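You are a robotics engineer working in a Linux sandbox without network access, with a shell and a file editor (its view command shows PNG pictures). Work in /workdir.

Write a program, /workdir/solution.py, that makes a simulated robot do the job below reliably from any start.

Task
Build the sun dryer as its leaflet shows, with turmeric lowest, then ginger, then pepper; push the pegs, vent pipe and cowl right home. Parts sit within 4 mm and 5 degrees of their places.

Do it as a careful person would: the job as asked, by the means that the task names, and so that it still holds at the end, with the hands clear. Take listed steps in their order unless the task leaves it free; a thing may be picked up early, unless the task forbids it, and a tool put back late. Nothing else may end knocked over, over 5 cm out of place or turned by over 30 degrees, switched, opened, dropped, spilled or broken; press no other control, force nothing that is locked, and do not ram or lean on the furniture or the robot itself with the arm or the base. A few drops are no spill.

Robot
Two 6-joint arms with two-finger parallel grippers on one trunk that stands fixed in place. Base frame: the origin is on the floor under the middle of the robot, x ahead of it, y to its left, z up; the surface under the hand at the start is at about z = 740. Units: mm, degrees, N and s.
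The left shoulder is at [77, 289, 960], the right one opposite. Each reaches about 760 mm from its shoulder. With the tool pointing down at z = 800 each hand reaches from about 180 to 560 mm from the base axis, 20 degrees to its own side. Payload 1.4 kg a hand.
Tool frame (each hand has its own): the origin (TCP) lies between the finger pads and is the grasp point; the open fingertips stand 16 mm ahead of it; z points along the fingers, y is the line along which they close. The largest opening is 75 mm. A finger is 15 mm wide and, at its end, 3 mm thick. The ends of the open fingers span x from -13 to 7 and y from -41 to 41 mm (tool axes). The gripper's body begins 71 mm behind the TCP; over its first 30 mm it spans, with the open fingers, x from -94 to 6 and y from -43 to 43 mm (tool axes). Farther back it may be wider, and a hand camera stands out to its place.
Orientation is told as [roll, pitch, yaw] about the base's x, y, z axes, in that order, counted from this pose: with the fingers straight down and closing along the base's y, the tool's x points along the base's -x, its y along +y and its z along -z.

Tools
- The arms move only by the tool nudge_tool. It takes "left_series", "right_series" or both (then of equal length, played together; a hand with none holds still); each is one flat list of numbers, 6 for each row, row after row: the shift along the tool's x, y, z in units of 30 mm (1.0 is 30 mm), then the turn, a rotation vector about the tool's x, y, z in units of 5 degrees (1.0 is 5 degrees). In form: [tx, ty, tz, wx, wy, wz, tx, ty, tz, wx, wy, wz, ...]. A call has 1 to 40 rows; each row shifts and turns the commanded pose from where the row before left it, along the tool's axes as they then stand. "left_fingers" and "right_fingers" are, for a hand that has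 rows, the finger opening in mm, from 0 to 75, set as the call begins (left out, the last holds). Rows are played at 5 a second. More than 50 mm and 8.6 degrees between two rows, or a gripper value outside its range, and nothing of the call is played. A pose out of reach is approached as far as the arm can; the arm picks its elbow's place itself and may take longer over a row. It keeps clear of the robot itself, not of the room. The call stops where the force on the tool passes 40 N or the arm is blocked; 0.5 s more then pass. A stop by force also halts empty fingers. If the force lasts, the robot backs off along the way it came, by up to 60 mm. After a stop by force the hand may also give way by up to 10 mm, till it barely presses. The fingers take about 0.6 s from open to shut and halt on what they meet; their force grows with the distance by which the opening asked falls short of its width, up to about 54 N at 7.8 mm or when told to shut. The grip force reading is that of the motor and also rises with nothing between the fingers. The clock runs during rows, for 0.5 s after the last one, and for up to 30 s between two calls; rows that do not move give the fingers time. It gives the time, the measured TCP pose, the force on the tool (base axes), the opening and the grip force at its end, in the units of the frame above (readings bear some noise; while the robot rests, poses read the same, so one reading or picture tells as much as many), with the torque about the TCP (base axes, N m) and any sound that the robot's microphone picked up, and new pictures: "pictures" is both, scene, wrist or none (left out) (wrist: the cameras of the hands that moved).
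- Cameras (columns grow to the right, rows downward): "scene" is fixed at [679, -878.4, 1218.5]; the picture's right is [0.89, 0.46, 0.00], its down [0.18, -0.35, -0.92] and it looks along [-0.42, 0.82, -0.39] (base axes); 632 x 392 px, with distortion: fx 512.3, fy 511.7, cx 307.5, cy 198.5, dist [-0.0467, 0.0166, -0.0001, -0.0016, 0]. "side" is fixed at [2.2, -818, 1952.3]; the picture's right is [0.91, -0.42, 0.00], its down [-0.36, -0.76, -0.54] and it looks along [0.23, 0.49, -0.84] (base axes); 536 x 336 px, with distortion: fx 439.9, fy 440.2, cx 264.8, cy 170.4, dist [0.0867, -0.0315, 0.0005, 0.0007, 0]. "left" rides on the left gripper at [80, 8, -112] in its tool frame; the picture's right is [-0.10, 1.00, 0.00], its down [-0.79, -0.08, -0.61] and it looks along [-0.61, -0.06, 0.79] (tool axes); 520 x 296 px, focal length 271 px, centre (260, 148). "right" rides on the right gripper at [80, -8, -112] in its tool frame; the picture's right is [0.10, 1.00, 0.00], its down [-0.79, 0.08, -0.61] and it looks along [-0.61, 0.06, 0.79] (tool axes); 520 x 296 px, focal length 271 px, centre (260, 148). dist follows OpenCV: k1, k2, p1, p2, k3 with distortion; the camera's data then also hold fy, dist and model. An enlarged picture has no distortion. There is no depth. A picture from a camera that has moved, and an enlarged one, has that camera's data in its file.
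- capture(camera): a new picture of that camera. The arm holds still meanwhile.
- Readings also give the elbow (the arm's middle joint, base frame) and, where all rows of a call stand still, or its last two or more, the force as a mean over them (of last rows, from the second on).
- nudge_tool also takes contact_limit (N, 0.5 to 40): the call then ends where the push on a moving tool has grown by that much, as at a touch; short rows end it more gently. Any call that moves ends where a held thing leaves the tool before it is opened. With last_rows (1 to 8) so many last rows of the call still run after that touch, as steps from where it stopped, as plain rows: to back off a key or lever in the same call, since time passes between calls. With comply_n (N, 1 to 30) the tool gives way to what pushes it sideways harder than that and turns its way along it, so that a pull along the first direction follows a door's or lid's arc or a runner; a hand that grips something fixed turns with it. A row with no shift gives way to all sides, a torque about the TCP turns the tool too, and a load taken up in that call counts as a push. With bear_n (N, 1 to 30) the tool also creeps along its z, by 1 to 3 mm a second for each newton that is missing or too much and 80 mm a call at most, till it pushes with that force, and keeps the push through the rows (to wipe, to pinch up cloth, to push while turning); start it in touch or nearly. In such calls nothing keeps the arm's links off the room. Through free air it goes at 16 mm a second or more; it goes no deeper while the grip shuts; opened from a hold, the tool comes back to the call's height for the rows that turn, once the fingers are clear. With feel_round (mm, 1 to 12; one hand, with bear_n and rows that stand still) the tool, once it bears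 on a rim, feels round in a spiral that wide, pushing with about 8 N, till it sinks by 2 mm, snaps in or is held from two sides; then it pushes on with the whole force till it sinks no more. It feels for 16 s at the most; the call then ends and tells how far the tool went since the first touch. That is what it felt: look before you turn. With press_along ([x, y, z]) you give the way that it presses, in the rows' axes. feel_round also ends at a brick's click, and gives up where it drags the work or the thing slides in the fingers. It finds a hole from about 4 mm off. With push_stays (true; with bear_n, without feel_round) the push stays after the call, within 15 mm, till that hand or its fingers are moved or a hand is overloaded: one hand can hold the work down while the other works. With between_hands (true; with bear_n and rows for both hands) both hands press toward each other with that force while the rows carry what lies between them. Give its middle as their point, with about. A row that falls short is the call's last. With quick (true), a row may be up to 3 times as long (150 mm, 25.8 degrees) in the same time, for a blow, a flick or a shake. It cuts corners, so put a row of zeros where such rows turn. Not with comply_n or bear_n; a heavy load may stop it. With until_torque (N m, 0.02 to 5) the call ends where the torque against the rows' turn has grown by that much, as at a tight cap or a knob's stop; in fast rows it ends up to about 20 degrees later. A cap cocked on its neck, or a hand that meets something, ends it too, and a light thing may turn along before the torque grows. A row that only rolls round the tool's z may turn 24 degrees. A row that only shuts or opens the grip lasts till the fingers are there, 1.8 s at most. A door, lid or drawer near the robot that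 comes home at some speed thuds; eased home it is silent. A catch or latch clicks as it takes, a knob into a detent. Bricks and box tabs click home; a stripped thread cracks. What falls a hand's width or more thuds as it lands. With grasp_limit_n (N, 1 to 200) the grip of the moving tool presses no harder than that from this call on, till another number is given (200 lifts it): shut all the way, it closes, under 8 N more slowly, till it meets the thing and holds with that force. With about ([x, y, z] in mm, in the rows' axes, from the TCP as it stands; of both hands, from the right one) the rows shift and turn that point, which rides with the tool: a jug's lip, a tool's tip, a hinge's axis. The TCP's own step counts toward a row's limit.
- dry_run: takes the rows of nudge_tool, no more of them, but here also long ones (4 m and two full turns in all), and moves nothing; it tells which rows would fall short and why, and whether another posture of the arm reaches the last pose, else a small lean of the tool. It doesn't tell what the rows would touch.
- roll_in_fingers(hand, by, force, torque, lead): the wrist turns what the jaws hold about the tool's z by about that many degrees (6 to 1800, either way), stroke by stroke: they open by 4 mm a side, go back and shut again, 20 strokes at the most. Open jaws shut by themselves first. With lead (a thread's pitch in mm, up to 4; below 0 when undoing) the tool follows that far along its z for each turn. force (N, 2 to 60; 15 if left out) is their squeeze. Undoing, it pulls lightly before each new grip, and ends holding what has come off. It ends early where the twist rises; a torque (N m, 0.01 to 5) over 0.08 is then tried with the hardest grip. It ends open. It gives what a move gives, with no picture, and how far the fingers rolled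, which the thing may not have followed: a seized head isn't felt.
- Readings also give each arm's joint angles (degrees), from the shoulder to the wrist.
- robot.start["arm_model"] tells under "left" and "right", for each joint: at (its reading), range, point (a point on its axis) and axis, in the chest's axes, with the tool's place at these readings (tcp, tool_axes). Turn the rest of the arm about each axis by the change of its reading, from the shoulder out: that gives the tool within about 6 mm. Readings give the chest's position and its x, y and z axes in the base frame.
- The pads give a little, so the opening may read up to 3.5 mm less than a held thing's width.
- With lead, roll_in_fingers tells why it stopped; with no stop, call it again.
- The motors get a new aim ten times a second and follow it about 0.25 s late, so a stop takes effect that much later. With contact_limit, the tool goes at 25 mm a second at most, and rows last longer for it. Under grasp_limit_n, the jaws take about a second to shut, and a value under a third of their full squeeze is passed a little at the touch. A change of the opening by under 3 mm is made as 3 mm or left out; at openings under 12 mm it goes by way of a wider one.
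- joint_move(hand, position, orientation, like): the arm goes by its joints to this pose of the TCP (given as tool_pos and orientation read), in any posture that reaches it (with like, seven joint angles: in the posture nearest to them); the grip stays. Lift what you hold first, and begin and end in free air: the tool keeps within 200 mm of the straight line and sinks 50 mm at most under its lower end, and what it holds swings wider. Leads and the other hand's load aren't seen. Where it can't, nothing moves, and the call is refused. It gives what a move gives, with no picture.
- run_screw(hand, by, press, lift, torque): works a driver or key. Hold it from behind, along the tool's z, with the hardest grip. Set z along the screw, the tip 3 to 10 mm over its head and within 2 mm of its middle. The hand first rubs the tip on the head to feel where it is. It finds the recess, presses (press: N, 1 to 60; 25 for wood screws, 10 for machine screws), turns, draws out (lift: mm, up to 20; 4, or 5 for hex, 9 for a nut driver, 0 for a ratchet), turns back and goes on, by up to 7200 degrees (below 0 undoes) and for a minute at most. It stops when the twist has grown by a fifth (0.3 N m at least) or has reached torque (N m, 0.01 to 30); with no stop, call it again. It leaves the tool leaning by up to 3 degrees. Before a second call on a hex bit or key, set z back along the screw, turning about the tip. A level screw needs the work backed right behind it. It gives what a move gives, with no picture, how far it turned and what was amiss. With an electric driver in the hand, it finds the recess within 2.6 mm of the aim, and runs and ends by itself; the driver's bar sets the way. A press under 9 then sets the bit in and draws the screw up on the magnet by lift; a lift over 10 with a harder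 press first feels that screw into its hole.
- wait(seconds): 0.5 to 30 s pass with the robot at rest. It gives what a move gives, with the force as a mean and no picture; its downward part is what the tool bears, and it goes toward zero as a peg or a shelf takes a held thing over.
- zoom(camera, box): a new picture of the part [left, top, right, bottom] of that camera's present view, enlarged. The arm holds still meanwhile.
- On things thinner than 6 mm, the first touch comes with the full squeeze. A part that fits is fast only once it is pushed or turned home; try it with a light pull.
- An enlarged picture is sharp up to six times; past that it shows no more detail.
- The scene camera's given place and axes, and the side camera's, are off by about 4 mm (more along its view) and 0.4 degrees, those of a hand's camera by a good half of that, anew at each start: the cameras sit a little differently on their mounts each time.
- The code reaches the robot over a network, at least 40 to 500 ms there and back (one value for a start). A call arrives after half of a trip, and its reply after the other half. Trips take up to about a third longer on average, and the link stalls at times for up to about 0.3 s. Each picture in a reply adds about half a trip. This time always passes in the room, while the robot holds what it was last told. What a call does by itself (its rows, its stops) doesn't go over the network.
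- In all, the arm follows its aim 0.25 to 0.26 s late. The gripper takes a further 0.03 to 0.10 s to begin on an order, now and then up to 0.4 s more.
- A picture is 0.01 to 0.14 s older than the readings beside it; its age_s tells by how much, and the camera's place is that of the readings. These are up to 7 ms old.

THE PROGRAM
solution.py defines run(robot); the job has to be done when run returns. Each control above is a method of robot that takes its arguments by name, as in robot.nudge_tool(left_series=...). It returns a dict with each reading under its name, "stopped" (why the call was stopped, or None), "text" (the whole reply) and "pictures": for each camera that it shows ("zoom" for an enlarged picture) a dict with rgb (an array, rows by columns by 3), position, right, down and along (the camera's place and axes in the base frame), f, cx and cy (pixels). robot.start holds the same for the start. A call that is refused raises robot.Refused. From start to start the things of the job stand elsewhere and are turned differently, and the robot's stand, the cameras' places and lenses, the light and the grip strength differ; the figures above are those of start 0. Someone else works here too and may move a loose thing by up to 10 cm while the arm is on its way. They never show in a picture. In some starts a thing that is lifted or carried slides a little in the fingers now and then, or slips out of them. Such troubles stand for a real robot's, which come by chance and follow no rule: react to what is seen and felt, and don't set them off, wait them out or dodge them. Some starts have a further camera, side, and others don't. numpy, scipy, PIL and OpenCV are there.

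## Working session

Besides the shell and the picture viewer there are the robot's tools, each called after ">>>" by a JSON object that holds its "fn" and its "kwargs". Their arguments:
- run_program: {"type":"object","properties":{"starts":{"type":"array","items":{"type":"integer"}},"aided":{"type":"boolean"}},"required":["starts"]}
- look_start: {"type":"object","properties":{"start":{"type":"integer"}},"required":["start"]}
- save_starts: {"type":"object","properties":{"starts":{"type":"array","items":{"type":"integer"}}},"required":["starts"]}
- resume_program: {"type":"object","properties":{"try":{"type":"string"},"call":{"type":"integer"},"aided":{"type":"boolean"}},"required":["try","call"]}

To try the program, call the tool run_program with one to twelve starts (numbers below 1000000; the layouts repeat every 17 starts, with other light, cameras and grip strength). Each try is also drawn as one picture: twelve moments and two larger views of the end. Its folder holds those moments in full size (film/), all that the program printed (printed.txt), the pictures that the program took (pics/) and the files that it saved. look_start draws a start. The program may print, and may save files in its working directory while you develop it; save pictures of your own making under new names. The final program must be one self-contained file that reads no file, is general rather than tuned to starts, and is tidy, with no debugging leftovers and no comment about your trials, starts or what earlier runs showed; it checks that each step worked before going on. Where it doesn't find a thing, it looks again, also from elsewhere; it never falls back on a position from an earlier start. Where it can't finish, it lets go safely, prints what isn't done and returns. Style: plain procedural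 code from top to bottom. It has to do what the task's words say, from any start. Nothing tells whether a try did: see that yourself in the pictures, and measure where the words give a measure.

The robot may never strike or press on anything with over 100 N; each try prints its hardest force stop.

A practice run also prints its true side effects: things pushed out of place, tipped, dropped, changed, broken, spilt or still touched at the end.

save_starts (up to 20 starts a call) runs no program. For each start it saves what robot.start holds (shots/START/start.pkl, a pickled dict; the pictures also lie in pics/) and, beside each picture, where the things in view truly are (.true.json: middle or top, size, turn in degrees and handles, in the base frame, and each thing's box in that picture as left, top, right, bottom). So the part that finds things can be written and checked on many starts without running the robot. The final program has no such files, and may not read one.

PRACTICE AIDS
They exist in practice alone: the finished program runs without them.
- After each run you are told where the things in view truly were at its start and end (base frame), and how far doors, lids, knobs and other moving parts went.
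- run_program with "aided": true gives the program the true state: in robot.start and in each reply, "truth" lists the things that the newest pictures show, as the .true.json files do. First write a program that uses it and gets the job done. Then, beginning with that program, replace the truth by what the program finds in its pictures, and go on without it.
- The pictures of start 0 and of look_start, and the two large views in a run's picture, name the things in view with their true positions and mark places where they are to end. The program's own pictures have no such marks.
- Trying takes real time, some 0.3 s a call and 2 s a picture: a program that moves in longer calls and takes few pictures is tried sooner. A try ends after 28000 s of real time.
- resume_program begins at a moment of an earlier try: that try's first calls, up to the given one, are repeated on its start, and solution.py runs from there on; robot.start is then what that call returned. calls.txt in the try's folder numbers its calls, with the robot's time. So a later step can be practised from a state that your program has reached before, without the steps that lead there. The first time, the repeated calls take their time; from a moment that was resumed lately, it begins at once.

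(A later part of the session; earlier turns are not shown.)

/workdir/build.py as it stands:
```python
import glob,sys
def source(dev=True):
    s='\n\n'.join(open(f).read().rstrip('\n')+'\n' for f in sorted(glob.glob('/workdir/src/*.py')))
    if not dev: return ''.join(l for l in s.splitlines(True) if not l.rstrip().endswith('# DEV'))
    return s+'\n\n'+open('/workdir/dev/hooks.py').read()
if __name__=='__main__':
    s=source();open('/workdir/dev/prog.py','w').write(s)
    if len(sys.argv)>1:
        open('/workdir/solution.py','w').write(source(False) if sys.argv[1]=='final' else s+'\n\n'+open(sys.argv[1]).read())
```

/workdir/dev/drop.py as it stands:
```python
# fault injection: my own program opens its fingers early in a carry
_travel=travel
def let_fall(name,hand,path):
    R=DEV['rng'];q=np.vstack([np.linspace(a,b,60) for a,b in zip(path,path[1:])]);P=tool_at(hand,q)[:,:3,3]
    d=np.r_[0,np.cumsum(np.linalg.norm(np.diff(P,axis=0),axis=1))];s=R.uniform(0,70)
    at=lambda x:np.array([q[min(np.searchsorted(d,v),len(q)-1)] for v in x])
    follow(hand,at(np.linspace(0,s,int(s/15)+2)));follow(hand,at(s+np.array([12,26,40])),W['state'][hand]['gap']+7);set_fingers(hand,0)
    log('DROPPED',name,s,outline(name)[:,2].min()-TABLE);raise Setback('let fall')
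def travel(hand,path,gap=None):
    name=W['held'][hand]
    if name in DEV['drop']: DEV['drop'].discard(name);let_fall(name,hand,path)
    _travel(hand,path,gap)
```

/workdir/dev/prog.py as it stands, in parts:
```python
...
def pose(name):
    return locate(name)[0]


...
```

```bash
cd /workdir; cat src/70_motion.py src/80_skills.py
```

```text
# ---------------------------------------------------------------- moving

ROW_UNITS = np.r_[30.0, 30, 30, np.radians([5, 5, 5])]
STICTION = np.array([0.04, 0.15, 0.1, 0.24, 0.28, 0.26])  # degrees by which a moving joint trails its aim
STIFFNESS = np.array([310.0, 350, 300, 12, 12, 12])  # N m per radian
HARDEST_PUSH = 32


class Setback(Exception):
    """A step did not work; its text says how."""


def control(name, **arguments):
    reply = getattr(W['robot'], name)(**arguments)
    take_readings(reply)
    W['snaps'] += str(reply.get('heard', '')).count('snap')
    return reply


def nudge(hand, steps, gap=None, **options):
    """Plays steps (poses, each in the tool's axes after the one before) and keeps track of the arm's aim."""
    rows = to_twist(np.asarray(steps)) / ROW_UNITS
    if gap is not None:
        options[hand + '_fingers'] = float(gap)
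    reply = control('nudge_tool', **{hand + '_series': rows.ravel().tolist()}, **options)
    aims = [W['aim'][hand]]
    for step in from_twist(rows * ROW_UNITS):
        aims += list(between(aims[-1], aims[-1] @ step, 8))
    W['aim'][hand] = aims[apart(np.array(aims), W['state'][hand]['read'])[0].argmin() if reply['stopped'] else -1]
    if 'measured' in str(reply['stopped']):
        W['aim'][hand] = W['state'][hand]['read']
    return not reply['stopped']


def follow(hand, q, gap=None, **options):
    """Goes through true joint angles, one a row. Tells whether the arm got through without a stop."""
    errors, state, last = W['x'][W['arms'][hand]], W['state'][hand], true_joints(hand)
    play, trail, aims = state['play'], W['trail'][hand], [state['q']]
    for row in q:
        moving = np.abs(row - last) > 0.04
        trail = np.where(moving, np.sign(row - last) * STICTION, trail)
        play = -np.sign(trail[0]) if moving[0] else play
        last = np.where(moving, row, last)
        aims.append(row - error_terms(hand, row - errors[:6], play) @ errors + trail - W['trail'][hand])
    poses = link_frames(hand, np.array(aims), nominal_mount(hand))[5]
    steps = inv(poses[:-1]) @ poses[1:]
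    through = all(nudge(hand, steps[first:first + 40], gap, **options) for first in range(0, len(steps), 40))
    moved = W['state'][hand]['q'] - state['q']
    short = np.clip(W['trail'][hand] + aims[-1] - W['state'][hand]['q'], -STICTION, STICTION)
    W['trail'][hand] = np.where(np.abs(moved) > 0.5, trail, short)
    return through


def eased(count):
    return (1 - np.cos(np.linspace(0, np.pi, count + 1)[1:, None])) / 2


def travel(hand, path, gap=None):
    for goal in path[1:]:
        start = true_joints(hand)
        tool = tool_at(hand, np.linspace(start, goal, 21))
        mm, degrees = apart(tool[:-1], tool[1:])
        count = int(20 * max(mm.max() / 22, degrees.max() / 4.6)) + 3
        if not follow(hand, start + (goal - start) * eased(count), gap):
            raise Setback('the arm was stopped on its way')
    W['aim'][hand] = W['state'][hand]['read']


def glide(hand, T, pace=8.0, gap=None, **options):
    """Takes the tool straight to a pose, by pace mm a row. Tells whether it got through without a stop."""
    slack = from_twist(W['x'][W['nodes'][hand]['at']])
    mm, degrees = apart(pose(hand), T)
    q = joints_for(hand, between(pose(hand), T, int(max(mm / pace, 2 * degrees / pace)) + 1) @ inv(slack))
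    if joint_room(hand, q).min() < -3:
        raise Setback('a pose is out of reach')
    return follow(hand, q, gap, **options)


def miss(hand, T, points, free=(0, 0, 0)):
    """How far points that ride with the tool are from where the pose T puts them, save along a free direction."""
    errors = apply(T @ inv(pose(hand)), points) - points
    return np.linalg.norm(errors - 0.7 * np.outer(errors @ free, free), axis=1).max()


def settle(hand, T, tolerance, free=(0, 0, 1), tries=5):
    """Goes to a pose in free air and corrects what the soft joints leave."""
    name, misses = W['held'][hand], [np.inf]
    for k in range(tries):
        misses.append(miss(hand, T, outline(name) if name else apply(pose(hand), [(0, 0, 10), (0, 0, -30), (20, 0, 0)]), free))
        log('  miss', misses[-1])  # DEV
        if misses[-1] < tolerance * (1 + k ** 2 / 12):
            break
        if (min(misses[-2:]) > 4.5 and misses[-1] > 0.75 * misses[-2]) or not glide(hand, T, 6):
            raise Setback('something holds the arm up')
    W['aim'][hand] = W['state'][hand]['read']


def set_fingers(hand, gap, **options):
    nudge(hand, [np.eye(4)] * 3, gap, **options)


def relax(hand):
    """Takes the arm's aim back to where the tool is, so that it no longer presses."""
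    log('  lead', tw(inv(W['state'][hand]['read']) @ W['aim'][hand]))  # DEV
    mm, degrees = apart(W['aim'][hand], W['state'][hand]['read'])
    if mm > 3:
        poses = np.concatenate([[W['aim'][hand]], between(W['aim'][hand], W['state'][hand]['read'], int(mm / 10 + degrees / 4) + 2)])
        nudge(hand, inv(poses[:-1]) @ poses[1:])


def press_down(hand, point):
    """Pushes straight down at a point, harder by steps, until something snaps. Tells whether it did.

    Each joint's aim leads by its share of the torque, so that the soft wrist pushes without tilting the tool."""
    points, axes = joint_axes(hand, link_frames(hand, true_joints(hand), pose('mount ' + hand)))
    lead = np.degrees((axes * np.cross((point - points) / 1000, (0, 0, -1))).sum(1) / STIFFNESS)
    start, snaps, force = W['state'][hand]['q'], W['snaps'], 0

    def ramp(forces):
        poses = link_frames(hand, start + np.outer(forces, lead), nominal_mount(hand))[5]
        return nudge(hand, inv(poses[:-1]) @ poses[1:])

    while force < HARDEST_PUSH and W['snaps'] == snaps:
        force += 4
        if not ramp(force - np.array([4, 2, 0, 0, 0])):
            return W['snaps'] > snaps
    ramp(np.linspace(force, 0, force // 3 + 2))
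    return W['snaps'] > snaps
# ---------------------------------------------------------------- handling

# What takes a part, where that isn't both sides, and how high above their own origins such parts take it.
ANCHORS = {'side': (), 'pipe': ('roof',), 'cowl': ('pipe',)}
MOUTH_HEIGHTS = {'side': 125, 'roof': 28, 'pipe': 54}
FIRM = 200  # lifts the limit on the grip's force
PINCHED_SPAN = 36  # the widest that the fingers stand about a tenon and the head of a peg that is home


def path_to(hand, goal, gap):
    name, upright = W['held'][hand], None
    balls = gripper_balls(max(gap, W['state'][hand]['gap']))
    if name:
        T = relative(name, hand)[0]
        balls = np.vstack([balls, load_balls(name, T)])
        upright = T[:3, 2] if KIND[name] == 'tray' else None
    return find_path(hand, true_joints(hand), goal, balls, obstacles(hand, [name]), upright)


def go(hand, goal, gap=None):
    """Takes an arm to true joint angles by a clear way. The fingers go to gap as it sets off if they have room, else at the end."""
    path = path_to(hand, goal, gap or 0)
    if path is None:
        raise Setback('no clear way was found')
    sweep = np.vstack([gripper_balls(width) for width in np.linspace(W['state'][hand]['gap'], gap or 0, 5)])
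    roomy = clearance(hand, true_joints(hand)[None], sweep, obstacles(hand), -20)[0] > 6
    travel(hand, path, gap if roomy else None)
    if gap is not None and not roomy:
        set_fingers(hand, gap)


def go_near(hand, poses, gap=None):
    """Goes to the first of some tool poses that is within reach and has room, or else to the roomiest."""
    name, q = W['held'][hand], joints_for(hand, poses)
    balls = gripper_balls(gap or W['state'][hand]['gap'])
    if name:
        balls = np.vstack([balls, load_balls(name, relative(name, hand)[0])])
    go(hand, q[np.minimum(clearance(hand, q, balls, obstacles(hand, [name])), 10).argmax()], gap)


def park(hand):
    if np.abs(true_joints(hand) - PARK).max() > 10:
        go(hand, PARK)


def pass_through(hand, offsets, **options):
    """Moves the tool, without turning it, through offsets from where it is."""
    start = pose(hand)
    return all(glide(hand, shift(*offset) @ start, **options) for offset in offsets)


def misfit(name, T):
    """How far a thing is from a pose, in mm and degrees, going by the nearest of its like poses."""
    offsets = inv(T @ ALIKE[KIND[name]]) @ pose(name)
    middle, turns = model_of(name)['middle'], to_twist(offsets)[:, 3:] * (1, 1, model_of(name)['turns'] > 0)
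    nearest = apart(np.eye(4), offsets)[1].argmin()
    return np.linalg.norm(apply(offsets[nearest], middle) - middle), np.degrees(np.linalg.norm(turns[nearest]))


def site_pose(name, site):
    """Where a thing has to go at a site; in the dryer, that goes by where the parts that take it really are."""
    if site['frame'] != 'base':
        return (pose(site['frame']) if site['frame'] else np.eye(4)) @ site['seat']
    anchors, base = ANCHORS.get(KIND[name], SIDES), pose('base')
    if name in PEGS:
        anchors = [min(SIDES, key=lambda side: apart(W['seated'][side], site['seat'])[0])]
    if not anchors:
        return base @ site['seat']
    real = np.array([apply(relative(other, 'base')[0], (0, 0, MOUTH_HEIGHTS[KIND[other]]))[0] for other in anchors])
    ideal = np.array([apply(W['seated'][other], (0, 0, MOUTH_HEIGHTS[KIND[other]]))[0] for other in anchors])
    skew = np.degrees((real[0, 1] - real[-1, 1]) / (ideal[0, 0] - ideal[-1, 0])) if len(anchors) == 2 else 0.0
    return base @ shift(*(real - ideal).mean(0)) @ turn('z', skew) @ site['seat']


def in_tool_spread(name, T, mm, degrees):
    """Covariance, in a held thing's axes, from standard deviations in the tool's; T is its pose in the tool."""
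    A = adjoint(inv(T))
    return without_spin(name, A @ spread(mm, degrees) @ A.T)


def check_place(name, pictures):
    """Makes sure that a thing still stands where it was seen."""
    before = pose(name)
    spreads = [level_spread(name, before, 0.3, 0.3), level_spread(name, before, 10, 7)]
    matches = study_together(pictures, name, spreads)
    log('  place', name, np.round(matches, 2), misfit(name, before))  # DEV
    if max(matches, default=1) > GOOD_MATCH and misfit(name, before)[0] < 8:
        return
    if max(matches, default=1) < GOOD_MATCH and W['nodes'][name]['parent'] is None:
        for T in lookalikes(name, before)[::-1]:
            put(name, None, T, level_spread(name, T, 4, 4))
            if max(study_together(pictures, name, spreads[:1]), default=0) > GOOD_MATCH:
                break
    raise Setback(f'the {name} was not where it had been seen')


def check_grip(hand, pictures):
    """Measures how the held thing sits in the fingers; it can slide and turn between their pads."""
    name = W['held'][hand]
    T = relative(name, hand)[0]
    spreads = [in_tool_spread(name, T, (1.2, 0.15, 1.2), (0.5, 2, 0.5)), in_tool_spread(name, T, (8, 0.3, 8), (1.5, 12, 1.5))]
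    matches = study_together(pictures, name, spreads)
    log('  grip', name, np.round(matches, 2), 'slid', tw(relative(name, hand)[0] @ inv(W['nodes'][name]['pose'])))  # DEV
    if W['state'][hand]['gap'] < 1.5:
        raise Setback(f'the {name} slipped out of the fingers')
    return max(matches, default=0) > GOOD_MATCH


def look_at(cameras, points, names):
    """Enlarged pictures of some points, with the named things fitted to them."""
    pictures = [picture for picture in (snapshot(camera, points) for camera in cameras) if picture]
    for picture in pictures:
        study(picture, names)
    return pictures


def dryer(leave_out=None):
    return ['base'] + [name for name in W['seated'] if name != leave_out]


def take(name, plan):
    """Looks at a thing from close by, grips it, lifts it and checks the grip."""
    hand, grasp, opening = plan['hand'], plan['poses'], plan['openings']
    park(OTHER[hand])
    backed = [shift(z=up) @ pose(name) @ grasp @ shift(z=-back) for back, up in ((65, 0), (45, 25), (25, 45), (0, 60), (0, 42))]
    go_near(hand, np.array(backed), opening)
    study(snapshot(hand), [other for other in W['things'] if other != name])
    check_place(name, look_at([hand], outline(name), []))
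    log_truth(name)  # DEV
    go(hand, joints_for(hand, shift(z=18) @ pose(name) @ grasp))
    settle(hand, shift(z=18) @ pose(name) @ grasp, 1.2)
    check_place(name, look_at([hand], outline(name), []))
    settle(hand, shift(z=18) @ pose(name) @ grasp, 1.2)
    if not glide(hand, pose(name) @ grasp, 5, contact_limit=14) and not glide(hand, pose(name) @ grasp, 4, contact_limit=10):
        raise Setback('the fingers met something')
    settle(hand, pose(name) @ grasp, 1.2, (0, 0, 0), 3)
    log('  before grip', tw(inv(pose(hand)) @ pose(name) @ grasp))  # DEV
    set_fingers(hand, 0, grasp_limit_n=FIRM)
    if abs(W['state'][hand]['gap'] - plan['widths'] + 1.2) > 3.2:
        set_fingers(hand, opening)
        raise Setback(f'the fingers missed the {name}')
    in_hand = from_twist(to_twist(relative(name, hand)[0] @ grasp) * (1, 0, 1, 0, 1, 0)) @ inv(grasp)
    put(name, hand, in_hand, in_tool_spread(name, in_hand, (0.8, 0.3, 0.8), 0.8))
    W['held'][hand] = name
    W['seated'].pop(name, None)
    W['pushed'].discard(name)
    pass_through(hand, plan['source']['loaded'][::-1], pace=6)
    check_grip(hand, look_at([hand, 'scene'], outline(name), []))
    mm, degrees = apart(inv(in_hand), inv(relative(name, hand)[0]))
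    if mm > 7 or degrees > 12:
        raise Setback(f'the {name} slid in the fingers')


def like_pose(hand, name, site):
    """The like pose in which the held thing goes to a site most easily with the grip as it is, or None."""
    grasp = dict(poses=inv(relative(name, hand)[0])[None], widths=np.array([W['grip']['widths']]),
                 openings=np.array([W['grip']['openings']]))
    costs = rate_grasps(hand, name, dict(site, pose=site_pose(name, site)), grasp, obstacles(hand, [name], False), -1.5)[:, 0]
    return ALIKE[KIND[name]][costs.argmin()] if np.isfinite(costs.min()) else None


def look_at_work(hand, name, site, helper=False):
    """Measures a held part together with what is to take it; the other hand's camera can add a view."""
    points = np.vstack([outline(name), apply(site_pose(name, site) @ inv(pose(name)), outline(name))])
    fixed = {'base': dryer(), 'holder': ['holder'], None: []}[site['frame']]
    view = find_view(OTHER[hand], points, [name], (200, 380)) if helper else None
    path = path_to(OTHER[hand], view, 12) if view is not None else None
    if path:
        travel(OTHER[hand], path, 12)
    pictures = look_at(['scene', hand] + [OTHER[hand]] * bool(path), points, [])
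    if fixed:
        matches = study_together(pictures, fixed[0], [level_spread(fixed[0], pose(fixed[0]), mm, mm / 2) for mm in (0.2, 6)])
        for other in fixed[1:]:
            loosen(other, without_spin(other, spread(0.15, 0.15)))
        matches += [match for picture in pictures for match in study(picture, fixed[1:]).values()]
        if max(matches, default=1) < FAIR_MATCH:
            raise Setback(f'the {fixed[0]} was not where it had been seen')
    seen = check_grip(hand, pictures)
    log('  doubt', doubt(name, 'base'), 'helper', bool(path))  # DEV
    park(OTHER[hand])
    return seen


def slide_in(hand, goal, way):
    """Follows a way in by feel. Gives the number of its points that were reached before the part was held up."""
    for k in range(1, len(way)):
        direction = (way[k] - way[k - 1]) / np.linalg.norm(way[k] - way[k - 1])
        for _ in range(2):
            glide(hand, goal(way[k]), 4, contact_limit=16)
            lag = (goal(way[k]) - pose(hand))[:3, 3] @ direction
            log('  at', way[k], 'lag', lag, tw(inv(goal(way[k])) @ pose(hand)))  # DEV
            if lag < 2.6:
                break
        else:
            return k
    return len(way)


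def let_go(hand, name, site):
    """Takes the push off a thing that stands, opens the fingers, backs away and sees where it has come to rest."""
    relax(hand)
    T = pose(name)
    set_fingers(hand, W['grip']['openings'])
    W['held'][hand] = None
    if site['frame']:
        put(name, site['frame'], inv(pose(site['frame'])) @ T, without_spin(name, spread(0.8, 0.8)))
    else:
        T = shift(*T[:2, 3], site['seat'][2, 3]) @ inv(shift(*site['seat'][:3, 3])) @ site['seat'] @ site['like']
        put(name, None, T, level_spread(name, T, 2.5, 2.5))
    if 'home' in site:
        W['seated'][name] = site['home']
    pass_through(hand, site['empty'])
    pictures = look_at([hand, 'scene'], outline(name), dryer(name))
    wide = without_spin(name, spread(5, 5)) if site['frame'] else level_spread(name, T, 10, 10)
    matches = study_together(pictures, name, [wide * 0, wide])
    log('  result', name, np.round(matches, 2), misfit(name, site_pose(name, site)))  # DEV
    log_truth(name)  # DEV
    if max(matches, default=1) < FAIR_MATCH:
        raise Setback(f'the {name} did not stay where it was put')


def put_in(hand, name, site):
    """Carries the held thing to a site and puts it in; where it is held up, it is drawn back and measured anew."""
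    def goal(offset):
        return shift(*offset) @ site_pose(name, site) @ site['like'] @ inv(relative(name, hand)[0])

    def choose_like():
        site['like'] = like_pose(hand, name, site)
        if site['like'] is None:
            raise Setback(f'with this grip, the place for the {name} is out of reach')

    look, mouth, *inside = site['loaded']
    steps = int(np.linalg.norm(inside[0] - mouth) / 4.5) + 2 if inside else 1
    way = np.vstack([np.linspace(mouth, (inside + [mouth])[0], steps)] + inside[1:] + [(0, 0, 0.5 * (name in PEGS))])
    choose_like()
    go_near(hand, np.array([goal(look + (0, 0, rise)) for rise in (25, 12, 0)]))
    look_at_work(hand, name, site)
    for attempt in range(4):
        choose_like()
        go(hand, joints_for(hand, goal(look)))
        settle(hand, goal(look), 1.2)
        seen = look_at_work(hand, name, site, attempt > 0)
        if site['frame'] and not attempt and (not seen or doubt(name, site['frame']) > 0.8):
            look_at_work(hand, name, site, True)
        log_truth(name)  # DEV
        checkpoint('hover ' + name)  # DEV
        inward = (way[1] - way[0]) / np.linalg.norm(way[1] - way[0])
        aside = np.cross(inward, RNG.normal(0, 0.5 * max(attempt - 1, 0), 3))
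        settle(hand, goal(look), 1.5)
        settle(hand, goal(mouth + aside), 0.7, inward)
        snaps, reached = W['snaps'], slide_in(hand, goal, way + aside)
        if reached == len(way):
            if name not in PEGS:
                glide(hand, goal((0, 0, -1.5)), 2, contact_limit=12)
            look_at_work(hand, name, site)
            mm, degrees = misfit(name, site_pose(name, site))
            log('  held misfit', mm, degrees)  # DEV
            if mm < (3.2 if site['frame'] else 6) and degrees < (12 if name in PEGS else 6):
                if name in ('pipe', 'cowl') and 'home' in site:
                    push_home(hand, name, snaps)
                return let_go(hand, name, site)
        relax(hand)
        for offset in way[:reached][:0:-1]:
            if np.linalg.norm((goal(offset) - pose(hand))[:3, 3]) > 8:
                glide(hand, goal(offset), 6)
        settle(hand, goal(mouth - 2 * inward), 1.5, (0, 0, 0))
        glide(hand, goal(look), 6)
    raise Setback(f'the {name} would not go in')


def push_home(hand, name, snaps):
    """Presses the held pipe or cowl down until it snaps in; snaps is the count from before it was set on."""
    for _ in range(2):
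        if W['snaps'] == snaps:
            relax(hand)
            press_down(hand, pose(name)[:3, 3])
    if W['snaps'] > snaps:
        W['pushed'].add(name)


def shortfall(name):
    """How far a peg stands out of its tenon beyond its head's length."""
    return -(inv(site_pose(name, seat_site(name, W['seated'][name]))) @ pose(name))[0, 3]


def pinch_home(name):
    """Squeezes a peg that has been started home between two fingers, so that the push doesn't shift the dryer."""
    site, (poses, costs), choices = seat_site(name, W['seated'][name]), pinch_poses(20000), []
    short = shortfall(name)
    behind, opening = shift(-max(short - 13, 0)), min(48 + 2 * max(short, 0), 75)
    for hand in HANDS:
        boxes, rooms, gaps = obstacles(hand, [name], False), [], []
        for offset, gap in ((shift(z=30) @ behind, opening), (behind, opening), (np.eye(4), 46)):
            q = joints_for(hand, site_pose(name, site) @ offset @ poses)
            rooms.append(joint_room(hand, q))
            gaps.append(clearance(hand, q, gripper_balls(gap), boxes))
        room, gap = np.min(rooms, 0), np.min(gaps, 0)
        choices += [dict(hand=hand, poses=poses[k], costs=costs[k] + 15 / room[k] + 2 / gap[k])
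                    for k in np.flatnonzero((room > 1.5) & (gap > 0.5))]
    plan = cheapest(choices)
    hand = plan['hand']
    log('  pinch', hand, short, plan['costs'], len(choices), tw(plan['poses']))  # DEV

    def goal(offset):
        return site_pose(name, site) @ offset @ plan['poses']

    park(OTHER[hand])
    go(hand, joints_for(hand, goal(shift(z=30) @ behind)), opening)
    settle(hand, goal(shift(z=18) @ behind), 1.5)
    look_at([hand, 'scene'], np.vstack([outline(name), apply(site_pose(name, site), box(-30, 40, -35, 35, -20, 20))]), dryer())
    settle(hand, goal(shift(z=18) @ behind), 1.0)
    if not glide(hand, goal(behind), 4, contact_limit=14) and not glide(hand, goal(behind), 3, contact_limit=10):
        raise Setback('the fingers met something')
    settle(hand, goal(np.eye(4)), 0.8, (0, 0, 0), 4)
    checkpoint('pinch ' + name)  # DEV
    for force in (FIRM, FIRM):
        set_fingers(hand, 0, grasp_limit_n=force)
    span = W['state'][hand]['gap']
    for force in (15, 4):  # let go at once, a peg springs back
        set_fingers(hand, 0, grasp_limit_n=force)
    for force in (4, FIRM):
        set_fingers(hand, 52, grasp_limit_n=force)
    pass_through(hand, RISE)
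    put(name, 'base', inv(pose('base')) @ site_pose(name, site), spread((1.5, 0.4, 0.4), 1.5))
    pictures = look_at([hand, 'scene'], outline(name), dryer(name))
    matches = study_together(pictures, name, [np.zeros((6, 6)), np.diag([short ** 2, 0, 0, 0, 0, 0])])
    log('  pinched', span, np.round(matches, 2), tw(inv(site_pose(name, site)) @ pose(name)))  # DEV
    log_truth(name)  # DEV
    if max(matches, default=1) < FAIR_MATCH:
        raise Setback(f'the {name} is not in its hole')
    if span < PINCHED_SPAN and shortfall(name) < 2:
        W['pushed'].add(name)
```

```bash
cd /workdir; sed -i "1a DEV['drop']=set()" dev/drop.py; sed -i "1a DEV['drop']=set()" dev/x.py; head -4 dev/x.py; python3 build.py dev/x.py; python3 -c "import solution"; cat src/40_vision.py
```

```text
# fault injection: my own program opens its fingers early in a carry
DEV['drop']=set()
_travel=travel
def let_fall(name,hand,path):
# ---------------------------------------------------------------- fitting models to pictures

LIGHT_AND_HUE = np.array([[0.33, 0.34, 0.33], [1.0, 0.0, -1.0]], np.float32).T
HAND_MODELS = {}


def make_picture(camera, data):
    """A picture without distortion, with the state of the arms when it was taken."""
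    rgb = np.ascontiguousarray(data['rgb'])
    if 'dist' in data:
        K = np.array([[data['f'], 0, data['cx'] - 0.5], [0, data['fy'], data['cy'] - 0.5], [0, 0, 1]])
        square = K.copy()
        square[1, 1] = data['f']
        rgb = cv2.undistort(rgb, K, np.asarray(data['dist'], float), None, square)
    return dict(camera=camera, eye='eye ' + camera, rgb=rgb, f=data['f'], cx=data['cx'], cy=data['cy'],
                size=rgb.shape[1::-1], state=dict(W['state']), **{'seen from': pose('eye ' + camera)})


def layer(picture, key):
    """Filtered versions of a picture; only those of the last one used are kept."""
    if W.get('layers', {}).get('of') is not picture:
        smooth = cv2.GaussianBlur(picture['rgb'].astype(np.float32), (0, 0), 0.6)
        W['layers'] = {'of': picture, 'smooth': smooth, 'log': np.log(smooth + 20)}
    layers = W['layers']
    if key not in layers:
        blurred = cv2.GaussianBlur(layers['log'] @ LIGHT_AND_HUE, (0, 0), key)
        slopes = np.dstack([cv2.Sobel(blurred, -1, 1, 0), cv2.Sobel(blurred, -1, 0, 1)]) * (key + 0.4) * 0.31
        layers[key] = slopes
    return layers[key]


def sample(image, uv, method=cv2.INTER_LINEAR, border=cv2.BORDER_CONSTANT):
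    uv = uv.astype(np.float32)
    return cv2.remap(image, uv[..., 0], uv[..., 1], method, borderMode=border)


def project(lens, points):
    return points[..., :2] / np.maximum(points[..., 2:], 1) * lens['f'] + (lens['cx'] - 0.5, lens['cy'] - 0.5)


def rays_through(lens, uv):
    return np.column_stack([(uv - (lens['cx'] - 0.5, lens['cy'] - 0.5)) / lens['f'], np.ones(len(uv))])


def within(lens, uv, margin):
    return (uv > margin).all(-1) & (uv < np.subtract(lens['size'], margin + 1)).all(-1)


def cast(solids, rays, shrink=0.0, faces=True):
    """Depth, material and normal where rays from the origin meet a list of (model, pose)."""
    depth, material, normal = np.full(len(rays), np.inf), np.zeros(len(rays), int), np.zeros((len(rays), 3))
    unit = rays / np.linalg.norm(rays, axis=1)[:, None]
    for model, T in solids:
        middle = apply(T, model['middle'])[0]
        near = np.flatnonzero(middle @ middle - np.maximum(unit @ middle, 0) ** 2 < model['radius'] ** 2)
        if not len(near):
            continue
        normals = model['planes'][:, :3] @ T[:3, :3].T
        heights = (normals @ T[:3, 3] - model['planes'][:, 3] - shrink).astype(np.float32)
        slopes = rays[near].astype(np.float32) @ normals.T.astype(np.float32) + np.float32(1e-12)
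        cuts = heights / slopes
        entries = np.where(slopes < 0, cuts, -np.inf)
        entry = np.maximum.reduceat(entries, model['first'], 1)
        entry[(entry > np.minimum.reduceat(np.where(slopes > 0, cuts, np.inf), model['first'], 1)) | (entry <= 0)] = np.inf
        solid, hit = entry.argmin(1), entry.min(1)
        first = hit < depth[near]
        depth[near[first]] = hit[first]
        if faces:
            material[near[first]] = model['materials'][solid[first]]
            normal[near[first]] = normals[np.where(model['owner'] == solid[first, None], entries[first], -np.inf).argmax(1)]
    return depth, material, normal


def stage(camera, leave_out=()):
    """All that may hide something from a camera, in the camera's frame."""
    to_camera = inv(pose('eye ' + camera))
    solids = [(model_of(name), to_camera @ pose(name)) for name in W['things'] if name not in leave_out]
    balls = []
    for hand in HANDS:
        gap = round(W['state'][hand]['gap'])
        if gap not in HAND_MODELS:
            HAND_MODELS[gap] = hand_model(gap)
        solids.append((HAND_MODELS[gap], to_camera @ pose(hand)))
        if hand != camera:
            centres, radii = arm_balls(hand, true_joints(hand))
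            balls.append(np.column_stack([apply(to_camera, centres), radii]))
    return dict(solids=solids, balls=np.vstack(balls), up=to_camera[:3, 2], to_camera=to_camera)


def behind_balls(points, balls):
    distance = np.linalg.norm(points, axis=1)
    along = np.clip(points @ balls[:, :3].T / distance[:, None], 0, distance[:, None])
    return ((balls[:, :3] ** 2).sum(1) - 2 * along * (points @ balls[:, :3].T) / distance[:, None] + along ** 2
            < balls[:, 3] ** 2).any(1)


def in_sight(points, solids, balls):
    depth = cast(solids, points / points[:, 2:], 0.04, False)[0]
    return (depth > points[:, 2] - 0.02) & ~behind_balls(points, balls)


def subset(samples, keep):
    return {key: values[keep] for key, values in samples.items()}


def edge_samples(lens, model, T, scene, count=450):
    """Points along those edges of a model that should show, with the step in colour expected across them."""
    corners = apply(T, model['corners'])
    edges = model['edges'][(corners[model['edges'], 2] > 15).all(1)]
    a, b = project(lens, corners[edges[:, 0]]), project(lens, corners[edges[:, 1]])
    length = np.linalg.norm(b - a, axis=1)
    pitch = np.clip(np.minimum(length, 500).sum() / count / 3, 2.5, 9)
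    number = np.where(length > 1, np.clip(np.round(length / pitch), 1, 150), 0).astype(int)
    edge = np.repeat(np.arange(len(edges)), number)
    part = ((np.arange(len(edge)) - np.repeat(np.cumsum(number) - number, number) + 0.5) / number[edge])[:, None]
    points = model['corners'][edges[edge, 0]] * (1 - part) + model['corners'][edges[edge, 1]] * part
    direction = (b - a)[edge] / length[edge, None]
    samples = dict(point=points, uv=project(lens, apply(T, points)), normal=direction[:, ::-1] * (-1, 1),
                   weight=np.minimum(length[edge] / number[edge] / min(pitch, 4), 1))
    samples = subset(samples, within(lens, samples['uv'], 3))
    solids = scene['solids'] + [(model, T)]
    samples = subset(samples, in_sight(apply(T, samples['point']), solids, scene['balls']))
    sides = []
    for offset in (-0.8, 0.8):
        rays = rays_through(lens, samples['uv'] + offset * samples['normal'])
        depth, material, normal = cast(solids, rays)
        normal[np.isinf(depth)] = scene['up']
        light = 0.55 + 0.45 * np.maximum(normal @ scene['up'], -0.2)
        sides.append((rays * np.minimum(depth, 1e4)[:, None], material, normal, LOG_COLOURS[material] + np.log(light)[:, None]))
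    (point0, material0, normal0, colour0), (point1, material1, normal1, colour1) = sides
    samples['shiny'] = np.isin(material0, MIRRORING) & np.isin(material1, MIRRORING)
    samples['step'] = np.where(samples['shiny'][:, None], 0.3, colour1 - colour0)
    gap = np.abs(((point1 - point0) * normal0).sum(1))
    samples['worth'] = samples['weight'] * np.clip(np.linalg.norm(samples['step'], axis=1), 0.1, 0.6) / 0.6
    return subset(samples, (material0 != material1) | ((normal0 * normal1).sum(1) < 0.9) | (gap > 4))


def sample_slopes(lens, samples, T):
    """How far each sample moves across its edge (px) for a twist of the model."""
    points, normal = apply(T, samples['point']), samples['normal']
    g = lens['f'] / points[:, 2:] * np.column_stack([normal, -(normal * points[:, :2]).sum(1) / points[:, 2]]) @ T[:3, :3]
    return np.hstack([g, np.cross(samples['point'], g)])


def nearby_edges(picture, samples, reach):
    """For each sample, the offsets of the picture's edges across it and how well each suits the expected step."""
    offsets = np.arange(-reach - 1, reach + 1.01, 0.5)
    across = samples['uv'][:, None] + offsets[:, None] * samples['normal'][:, None]
    along = (samples['normal'][:, ::-1] * (1, -1))[:, None]
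    colours = sum(sample(layer(picture, 'smooth'), across + k * along, cv2.INTER_CUBIC, cv2.BORDER_REPLICATE)
                  for k in (-1.3, 0, 1.3)) / 3
    steps = colours[:, 2:] - colours[:, :-2]
    size = np.linalg.norm(steps, axis=2)
    before, here, after = size[:, :-2], size[:, 1:-1], size[:, 2:]
    place = offsets[2:-2] + 0.25 * (before - after) / np.minimum(before - 2 * here + after, -1e-6)
    steps = (steps / (colours[:, 1:-1] + 20))[:, 1:-1]
    strength, expected = np.linalg.norm(steps, axis=2), np.linalg.norm(samples['step'], axis=1)[:, None]
    likeness = (steps * samples['step'][:, None]).sum(2) / (strength * expected + 1e-6)
    sure = np.clip(expected / 0.5, 0, 1) * ~samples['shiny'][:, None]
    suits = strength ** 2 / (strength ** 2 + (0.03 + 0.06 * sure) ** 2) * (1 - 0.85 * sure * (1 - np.clip(0.3 + likeness, 0, 1)))
    suits *= (here > before) & (here >= after)
    best = np.argsort(-suits, 1)[:, :4]
    return np.take_along_axis(place, best, 1), np.take_along_axis(suits, best, 1)


def agreement(picture, samples, poses, blur):
    """How well the picture's slopes, blurred, agree with the samples, for each of many poses."""
    slopes = sample(layer(picture, blur), project(picture, apply(poses, samples['point'])))
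    expected = samples['step'] @ LIGHT_AND_HUE
    expected /= np.linalg.norm(expected, axis=1)[:, None] + 0.1
    expected = np.hstack([expected * samples['normal'][:, :1], expected * samples['normal'][:, 1:]]).astype(np.float32)
    steps = np.einsum('hnc,nc->hn', slopes, expected) / 0.3
    return np.tanh(np.where(samples['shiny'], 4 * np.abs(steps), steps)) @ samples['worth'] / samples['worth'].sum()


def search_poses(picture, samples, T, cov):
    """A few poses within the covariance that suit the picture, found from coarse to fine."""
    samples = subset(samples, RNG.permutation(len(samples['uv']))[:200])
    J = sample_slopes(picture, samples, T)
    metric, info = J.T @ J / len(J), np.linalg.inv(cov)
    width = np.sqrt(np.trace(metric @ cov))
    tries = RNG.standard_normal((int(np.clip(60 * width, 300, 1500)), 6)) @ np.linalg.cholesky(cov).T
    tries[0] = 0
    for blur in [b for b in (8, 8, 5, 5, 3, 3, 2, 2, 1.2, 1.2) if b < max(0.6 * width, 1.3)]:
        score = agreement(picture, samples, T @ from_twist(tries), blur) - 0.004 * ((tries @ info) * tries).sum(1)
        tries, best = tries[np.argsort(-score)[:200]], []
        while len(tries) and len(best) < 15:
            best.append(tries[0])
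            tries = tries[(((tries - best[-1]) @ metric) * (tries - best[-1])).sum(1) > blur ** 2 / 2]
        best = np.array(best)
        steps = RNG.standard_normal((300, 6)) @ np.linalg.cholesky(np.linalg.inv(info + 4 * metric / blur ** 2)).T
        tries = np.vstack([best, best[(len(best) * RNG.random(300) ** 2).astype(int)] + steps])
    return T @ from_twist(best[:2])


def refine(picture, samples, T, expected, cov, widths):
    """Moves a pose until its edges lie on the picture's. Gives the pose, the share that matches and the normal equations."""
    samples = dict(samples, uv=project(picture, apply(T, samples['point'])))
    place, suits = nearby_edges(picture, samples, int(2 * widths[0] + 1))
    J, prior, x = sample_slopes(picture, samples, T), np.linalg.inv(cov), np.zeros(6)
    home = prior @ to_twist(inv(T) @ expected)
    for width in widths:
        share = suits * np.exp(-0.5 * ((place - (J @ x)[:, None]) / width) ** 2)
        total = share.sum(1)
        weight = samples['weight'] * total / (total + 0.15) / max(width, 1.0) ** 2
        info, pull = (J.T * weight) @ J, J.T @ (weight * (share * place).sum(1) / (total + 1e-12))
        x = np.linalg.solve(info + prior, pull + home)
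    match = np.minimum(share.max(1) / 0.5, 1) @ samples['worth'] / samples['worth'].sum()
    return dict(pose=T @ from_twist(x), match=match, info=info, pull=pull - info @ x, worth=samples['worth'].sum())


def fit_model(picture, model, T, cov, scene, least=12):
    """The best fit of a model near a pose in the camera, or None where too little of it shows."""
    samples = edge_samples(picture, model, T, scene)
    if samples['worth'].sum() < least:
        return None
    J = sample_slopes(picture, samples, T)
    width = np.sqrt(np.trace(J.T @ J @ cov) / len(J))
    starts = [T] + (list(search_poses(picture, samples, T, cov)) if width > 1.5 else [])
    fits = [refine(picture, samples, start, T, cov, (1.6, 1.4, 1.2, 1.0, 0.9, 0.8)) for start in starts]
    fit = max(fits, key=lambda f: f['match'])
    if np.abs(J @ to_twist(inv(T) @ fit['pose'])).max() > 2.5:
        samples = edge_samples(picture, model, fit['pose'], scene)
        if samples['worth'].sum() < least:
            return None
    return dict(refine(picture, samples, fit['pose'], T, cov, (1.0, 0.8, 0.7, 0.7, 0.7)), width=width)


def fit_thing(picture, name, least=12):
    T, G = relative(name, picture['eye'])
    cov = G @ W['P'] @ G.T + without_spin(name, spread(0.25, 0.05))
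    return fit_model(picture, model_of(name), T, cov, stage(picture['camera'], [name]), least)


def accept(picture, name, fit):
    """Hands a fit to the filter, allowing for the errors of the model itself."""
    T = fit['pose']
    sight = T[:3, :3].T @ T[:3, 3]
    floor = spread(0.15, 0.07)
    floor[:3, :3] += np.outer(sight, sight) * (0.15 / model_of(name)['radius']) ** 2
    fuse(name, picture['eye'], T, fit['info'], fit['pull'], floor)
```

>>> {"fn": "run_program", "kwargs": {"starts": [128], "aided": true}}

```text
start 128: the program crashed; ended at 126 s after 49 calls; force stops 0; side effects: sd pane is still touched; picture: runs/037_start128/film.png
truly, at the start (base frame, mm): slate dryer base middle [396.0, -150.0, 760.0], turned -87.0 degrees; dryer side middle [479.0, -348.0, 832.0], turned -92.0 degrees; dryer side middle [478.0, -398.0, 832.0], turned 88.0 degrees; black back panel middle [476.0, -463.0, 814.0], turned -2.0 degrees; turmeric tray middle [236.0, 67.0, 749.0], turned -98.0 degrees; ginger tray middle [375.0, 67.0, 749.0], turned -81.0 degrees; pepper tray middle [475.0, 318.0, 749.0], turned -84.0 degrees; framed front pane middle [474.0, -513.0, 814.0], turned -2.0 degrees; glazed dryer roof middle [293.0, -449.0, 754.0], turned 87.0 degrees; roof peg middle [267.0, -105.0, 747.0], turned -77.0 degrees; roof peg middle [262.0, -203.0, 747.0], turned 15.0 degrees; black vent pipe middle [515.0, 35.0, 754.0], turned 88.0 degrees; vent cowl middle [410.0, 193.0, 754.0], turned -112.0 degrees; panel holder middle [477.0, -428.0, 756.0], turned -92.0 degrees; red handwheel middle [260.0, 475.0, 748.0], turned -90.0 degrees; sun dryer leaflet middle [705.0, -76.0, 873.0], turned -86.0 degrees
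truly, at the end (base frame, mm): slate dryer base middle [396.0, -150.0, 760.0], turned -87.0 degrees; dryer side middle [479.0, -348.0, 832.0], turned -92.0 degrees; dryer side middle [478.0, -398.0, 832.0], turned 88.0 degrees; black back panel middle [476.0, -463.0, 814.0], turned -2.0 degrees; turmeric tray middle [236.0, 67.0, 749.0], turned -98.0 degrees; ginger tray middle [375.0, 67.0, 749.0], turned -81.0 degrees; pepper tray middle [475.0, 318.0, 749.0], turned -84.0 degrees; framed front pane middle [474.0, -512.0, 845.0], turned -2.0 degrees; glazed dryer roof middle [293.0, -449.0, 754.0], turned 87.0 degrees; roof peg middle [267.0, -105.0, 747.0], turned -77.0 degrees; roof peg middle [262.0, -203.0, 747.0], turned 15.0 degrees; black vent pipe middle [515.0, 35.0, 754.0], turned 88.0 degrees; vent cowl middle [410.0, 193.0, 754.0], turned -112.0 degrees; panel holder middle [477.0, -428.0, 756.0], turned -92.0 degrees; press spindle middle [445.0, 495.0, 785.0], turned -90.0 degrees; brass column middle [445.0, 555.0, 792.0], turned -90.0 degrees
Traceback (most recent call last):
  File "solution.py", line 2203, in run
    stint()
    ~~~~~^^
  File "solution.py", line 2310, in build
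    try: move(name,choose_plan(name))
         ~~~~^^^^^^^^^^^^^^^^^^^^^^^^
  File "solution.py", line 2144, in move
    put_in(plan['hand'], name, plan['target'])
    ~~~~~~^^^^^^^^^^^^^^^^^^^^^^^^^^^^^^^^^^^^
  File "solution.py", line 1901, in put_in
    choose_like()
    ~~~~~~~~~~~^^
  File "solution.py", line 1894, in choose_like
    site['like'] = like_pose(hand, name, site)
                   ~~~~~~~~~^^^^^^^^^^^^^^^^^^
  File "solution.py", line 1824, in like_pose
    costs = rate_grasps(hand, name, dict(site, pose=site_pose(name, site)), grasp, obstacles(hand, [name], False), -1.5)[:, 0]
                                                    ~~~~~~~~~^^^^^^^^^^^^
  File "solution.py", line 1736, in site_pose
    ideal = np.array([apply(W['seated'][other], (0, 0, MOUTH_HEIGHTS[KIND[other]]))[0] for other in anchors])
                            ~~~~~~~~~~~^^^^^^^
KeyError: 'side 1'
```

```bash
cd /workdir; cat >> dev/x.py <<'E'
_sp=site_pose
def site_pose(name,site):
    try: return _sp(name,site)
    except KeyError: return pose('base')@site['seat']
E
python3 build.py dev/x.py; python3 -c "import solution"; echo ok
```

```text
ok
```

>>> {"fn": "run_program", "kwargs": {"starts": [128], "aided": true}}

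```text
start 128: the program ran to its end; ended at 558 s after 220 calls; force stops 0; side effects: none; picture: runs/038_start128/film.png
truly, at the start (base frame, mm): slate dryer base middle [396.0, -150.0, 760.0], turned -87.0 degrees; dryer side middle [479.0, -348.0, 832.0], turned -92.0 degrees; dryer side middle [478.0, -398.0, 832.0], turned 88.0 degrees; black back panel middle [476.0, -463.0, 814.0], turned -2.0 degrees; turmeric tray middle [236.0, 67.0, 749.0], turned -98.0 degrees; ginger tray middle [375.0, 67.0, 749.0], turned -81.0 degrees; pepper tray middle [475.0, 318.0, 749.0], turned -84.0 degrees; framed front pane middle [474.0, -513.0, 814.0], turned -2.0 degrees; glazed dryer roof middle [293.0, -449.0, 754.0], turned 87.0 degrees; roof peg middle [267.0, -105.0, 747.0], turned -77.0 degrees; roof peg middle [262.0, -203.0, 747.0], turned 15.0 degrees; black vent pipe middle [515.0, 35.0, 754.0], turned 88.0 degrees; vent cowl middle [410.0, 193.0, 754.0], turned -112.0 degrees; panel holder middle [477.0, -428.0, 756.0], turned -92.0 degrees; red handwheel middle [260.0, 475.0, 748.0], turned -90.0 degrees; sun dryer leaflet middle [705.0, -76.0, 873.0], turned -86.0 degrees
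truly, at the end (base frame, mm): slate dryer base middle [396.0, -150.0, 760.0], turned -87.0 degrees; dryer side middle [505.0, -198.0, 781.0], turned 6.0 degrees; dryer side middle [478.0, -398.0, 832.0], turned 88.0 degrees; black back panel middle [476.0, -463.0, 814.0], turned -2.0 degrees; turmeric tray middle [236.0, 67.0, 749.0], turned -98.0 degrees; ginger tray middle [375.0, 67.0, 749.0], turned -81.0 degrees; pepper tray middle [475.0, 318.0, 749.0], turned -84.0 degrees; framed front pane middle [463.0, -517.0, 834.0], turned -12.0 degrees; glazed dryer roof middle [293.0, -449.0, 754.0], turned 87.0 degrees; roof peg middle [267.0, -105.0, 747.0], turned -77.0 degrees; roof peg middle [262.0, -203.0, 747.0], turned 15.0 degrees; black vent pipe middle [512.0, 127.0, 755.0], turned -9.0 degrees; vent cowl middle [410.0, 193.0, 754.0], turned -112.0 degrees; press spindle middle [445.0, 495.0, 785.0], turned -90.0 degrees; brass column middle [445.0, 555.0, 792.0], turned -90.0 degrees; red handwheel middle [260.0, 475.0, 748.0], turned -90.0 degrees
Not done: side 1, side 2, back, turmeric, ginger, pepper, pane, roof, peg 1, peg 2, pipe, cowl
setbacks 0 cpu 35
```

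```bash
cd /workdir; grep -nE "DROPPED|SEEK|FOUND|SETBACK|truth|candidate" runs/038_start128/log.txt | awk 'NR>20' | cut -c1-220 | tail -70; ls runs/038_start128
```

```text
244:    truth pane in base [-366.8   -63.24   74.49] est [-366.23  -58.5    74.42] yaw -2.00 est -1.50 tilt 0 [752.0, 876.0] [156.0, 6.0, 124.0]
271:DROPPED pane 46.14 128.03
272:SETBACK pane let fall
307:  SEEK pane [([463.0, -517.0, 834.0], -12.0, 0, [772.0, 896.0])]
316:   candidate pane [ 475.01 -592.11  740.03    0.     -0.01  -13.38] 0.66
324:   candidate pane [376.   285.   740.    -0.    -0.   -90.01] 0.36
329:   candidate pane [ 476.16 -592.63  740.03   -0.     -0.01  -13.62] 0.65
335:   candidate pane [379.   306.   740.    -0.    -0.   -90.01] 0.32
340:   candidate pane [373.   264.   740.    -0.    -0.   -96.01] 0.21
345:   candidate pane [ 477.18 -592.83  740.02   -0.     -0.01  -13.58] 0.63
346:FOUND pane True
347:    truth pane in base [-370.31  -52.45   94.58] est [-446.04  -60.26   62.76] yaw -12.00 est -13.40 tilt 0 [772.0, 896.0] [156.0, 6.0, 124.0]
361:SETBACK cowl the cowl was not where it had been seen
413:    truth side 1 in base [-202.45  -77.59   92.28] est [-201.65  -72.13   92.25] yaw -92.00 est -91.60 tilt 0 [752.0, 912.0] [26.0, 140.0, 160.0]
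442:DROPPED side 1 33.05 74.10
443:SETBACK side 1 let fall
479:  SEEK side 1 [([505.0, -198.0, 781.0], 6.0, 90, [740.0, 823.0]), ([478.0, -398.0, 832.0], 88.0, 0, [752.0, 912.0])]
488:   candidate side 1 [ 492.3  -275.78  758.    -70.32   68.61   70.32] 0.52
496:   candidate side 1 [ 460.55 -233.53  758.    -32.85   85.59   32.85] 0.33
502:   candidate side 1 [ 498.   -164.72  758.     46.73   80.93  -46.73] 0.36
507:   candidate side 1 [ 464.44 -212.36  758.     -4.71   89.92    4.71] 0.36
512:   candidate side 1 [ 584.08 -215.28  758.    117.57   18.62 -117.57] 0.44
518:   candidate side 1 [ 514.   -230.    758.    -69.29   69.29   69.29] 0.40
523:   candidate side 1 [ 493.46 -178.92  748.     86.56  -56.21   86.56] 0.45
528:   candidate side 1 [ 538.72 -286.08  748.    -55.85  -76.87  -55.85] 0.50
533:   candidate side 1 [ 464.   -222.    748.    127.29   -0.    127.29] 0.34
538:   candidate side 1 [ 532.72 -256.08  748.    -55.85  -76.87  -55.85] 0.44
543:   candidate side 1 [ 572.08 -215.28  748.     14.13  -89.2    14.13] 0.32
550:   candidate side 1 [394. 330. 740.   0.   0.   0.] 0.33
555:   candidate side 1 [ 501.28 -211.92  748.     82.33  -59.81   82.33] 0.42
562:   candidate side 1 [424.   486.   740.     0.     0.   180.01] 0.36
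567:   candidate side 1 [ 126.7  -424.53  740.     -0.     -0.    179.28] 0.44
572:   candidate side 1 [394. 294. 740.   0.   0.   0.] 0.32
577:   candidate side 1 [400. 360. 740.   0.   0. -12.] 0.28
582:   candidate side 1 [388. 264. 740.   0.   0.  -6.] 0.29
587:   candidate side 1 [ 475.84 -146.39  747.69   49.97   31.12 -114.15] 0.29
592:   candidate side 1 [ 472.09 -151.8   740.22   26.81  -43.06   53.47] 0.23
597:   candidate side 1 [ 471.17 -134.91  810.53   36.45  107.72 -105.39] 0.41
602:   candidate side 1 [ 463.19 -134.66  804.58   87.82  -29.72   27.98] 0.38
607:   candidate side 1 [ 497.34 -133.09  795.81   48.74   92.57 -135.39] 0.37
612:   candidate side 1 [ 489.11 -131.26  790.52   66.57  -35.05    9.59] 0.36
617:   candidate side 1 [ 510.19 -139.36  796.93   59.66   98.7  -121.24] 0.39
622:   candidate side 1 [ 502.98 -136.81  790.56   74.25  -44.88   13.98] 0.34
627:   candidate side 1 [ 526.27 -311.01  781.9   -56.43  -50.68  -13.48] 0.34
632:   candidate side 1 [ 532.64 -308.99  789.27  -69.03   76.86  131.85] 0.37
637:   candidate side 1 [ 510.97 -139.84  797.17   60.46   98.92 -120.86] 0.36
642:   candidate side 1 [ 503.82 -137.2   790.78   74.44  -45.5    13.84] 0.34
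643:FOUND side 1 False
644:    truth side 1 in base [-252.36  -73.69   92.42] est [-158.87  -19.99  157.38] yaw 88.00 est -124.10 tilt 0 [752.0, 912.0] [26.0, 140.0, 160.0]
661:    truth pipe in base [ 177.71 -134.8    13.44] est [ 178.37 -129.22   14.2 ] yaw 88.00 est 89.10 tilt 90 [740.0, 769.0] [29.0, 29.0, 54.0]
691:DROPPED pipe 30.35 54.31
692:SETBACK pipe let fall
728:  SEEK pipe [([512.0, 127.0, 755.0], -9.0, 90, [738.0, 772.0])]
737:   candidate pipe [513.26 155.87 754.63  58.13 -75.74  58.12] 0.68
743:   candidate pipe [501.53 102.07 754.6  -76.17 -64.57 -76.17] 0.87
755:FOUND pipe True
756:    truth pipe in base [ 269.63 -137.54   14.24] est [ 271.64 -131.6    13.82] yaw -9.00 est 77.70 tilt 90 [738.0, 772.0] [29.0, 29.0, 54.0]
calls.txt
ck_0033_pane.pkl
ck_0082_cowl.pkl
ck_0120_side1.pkl
ck_0171_pipe.pkl
ck_0220_end.pkl
film
film.png
log.txt
pics
printed.txt
seek_0082_pane.pkl
seek_0171_side1.pkl
seek_0220_pipe.pkl
snap
solution.py
survey_done.pkl
```

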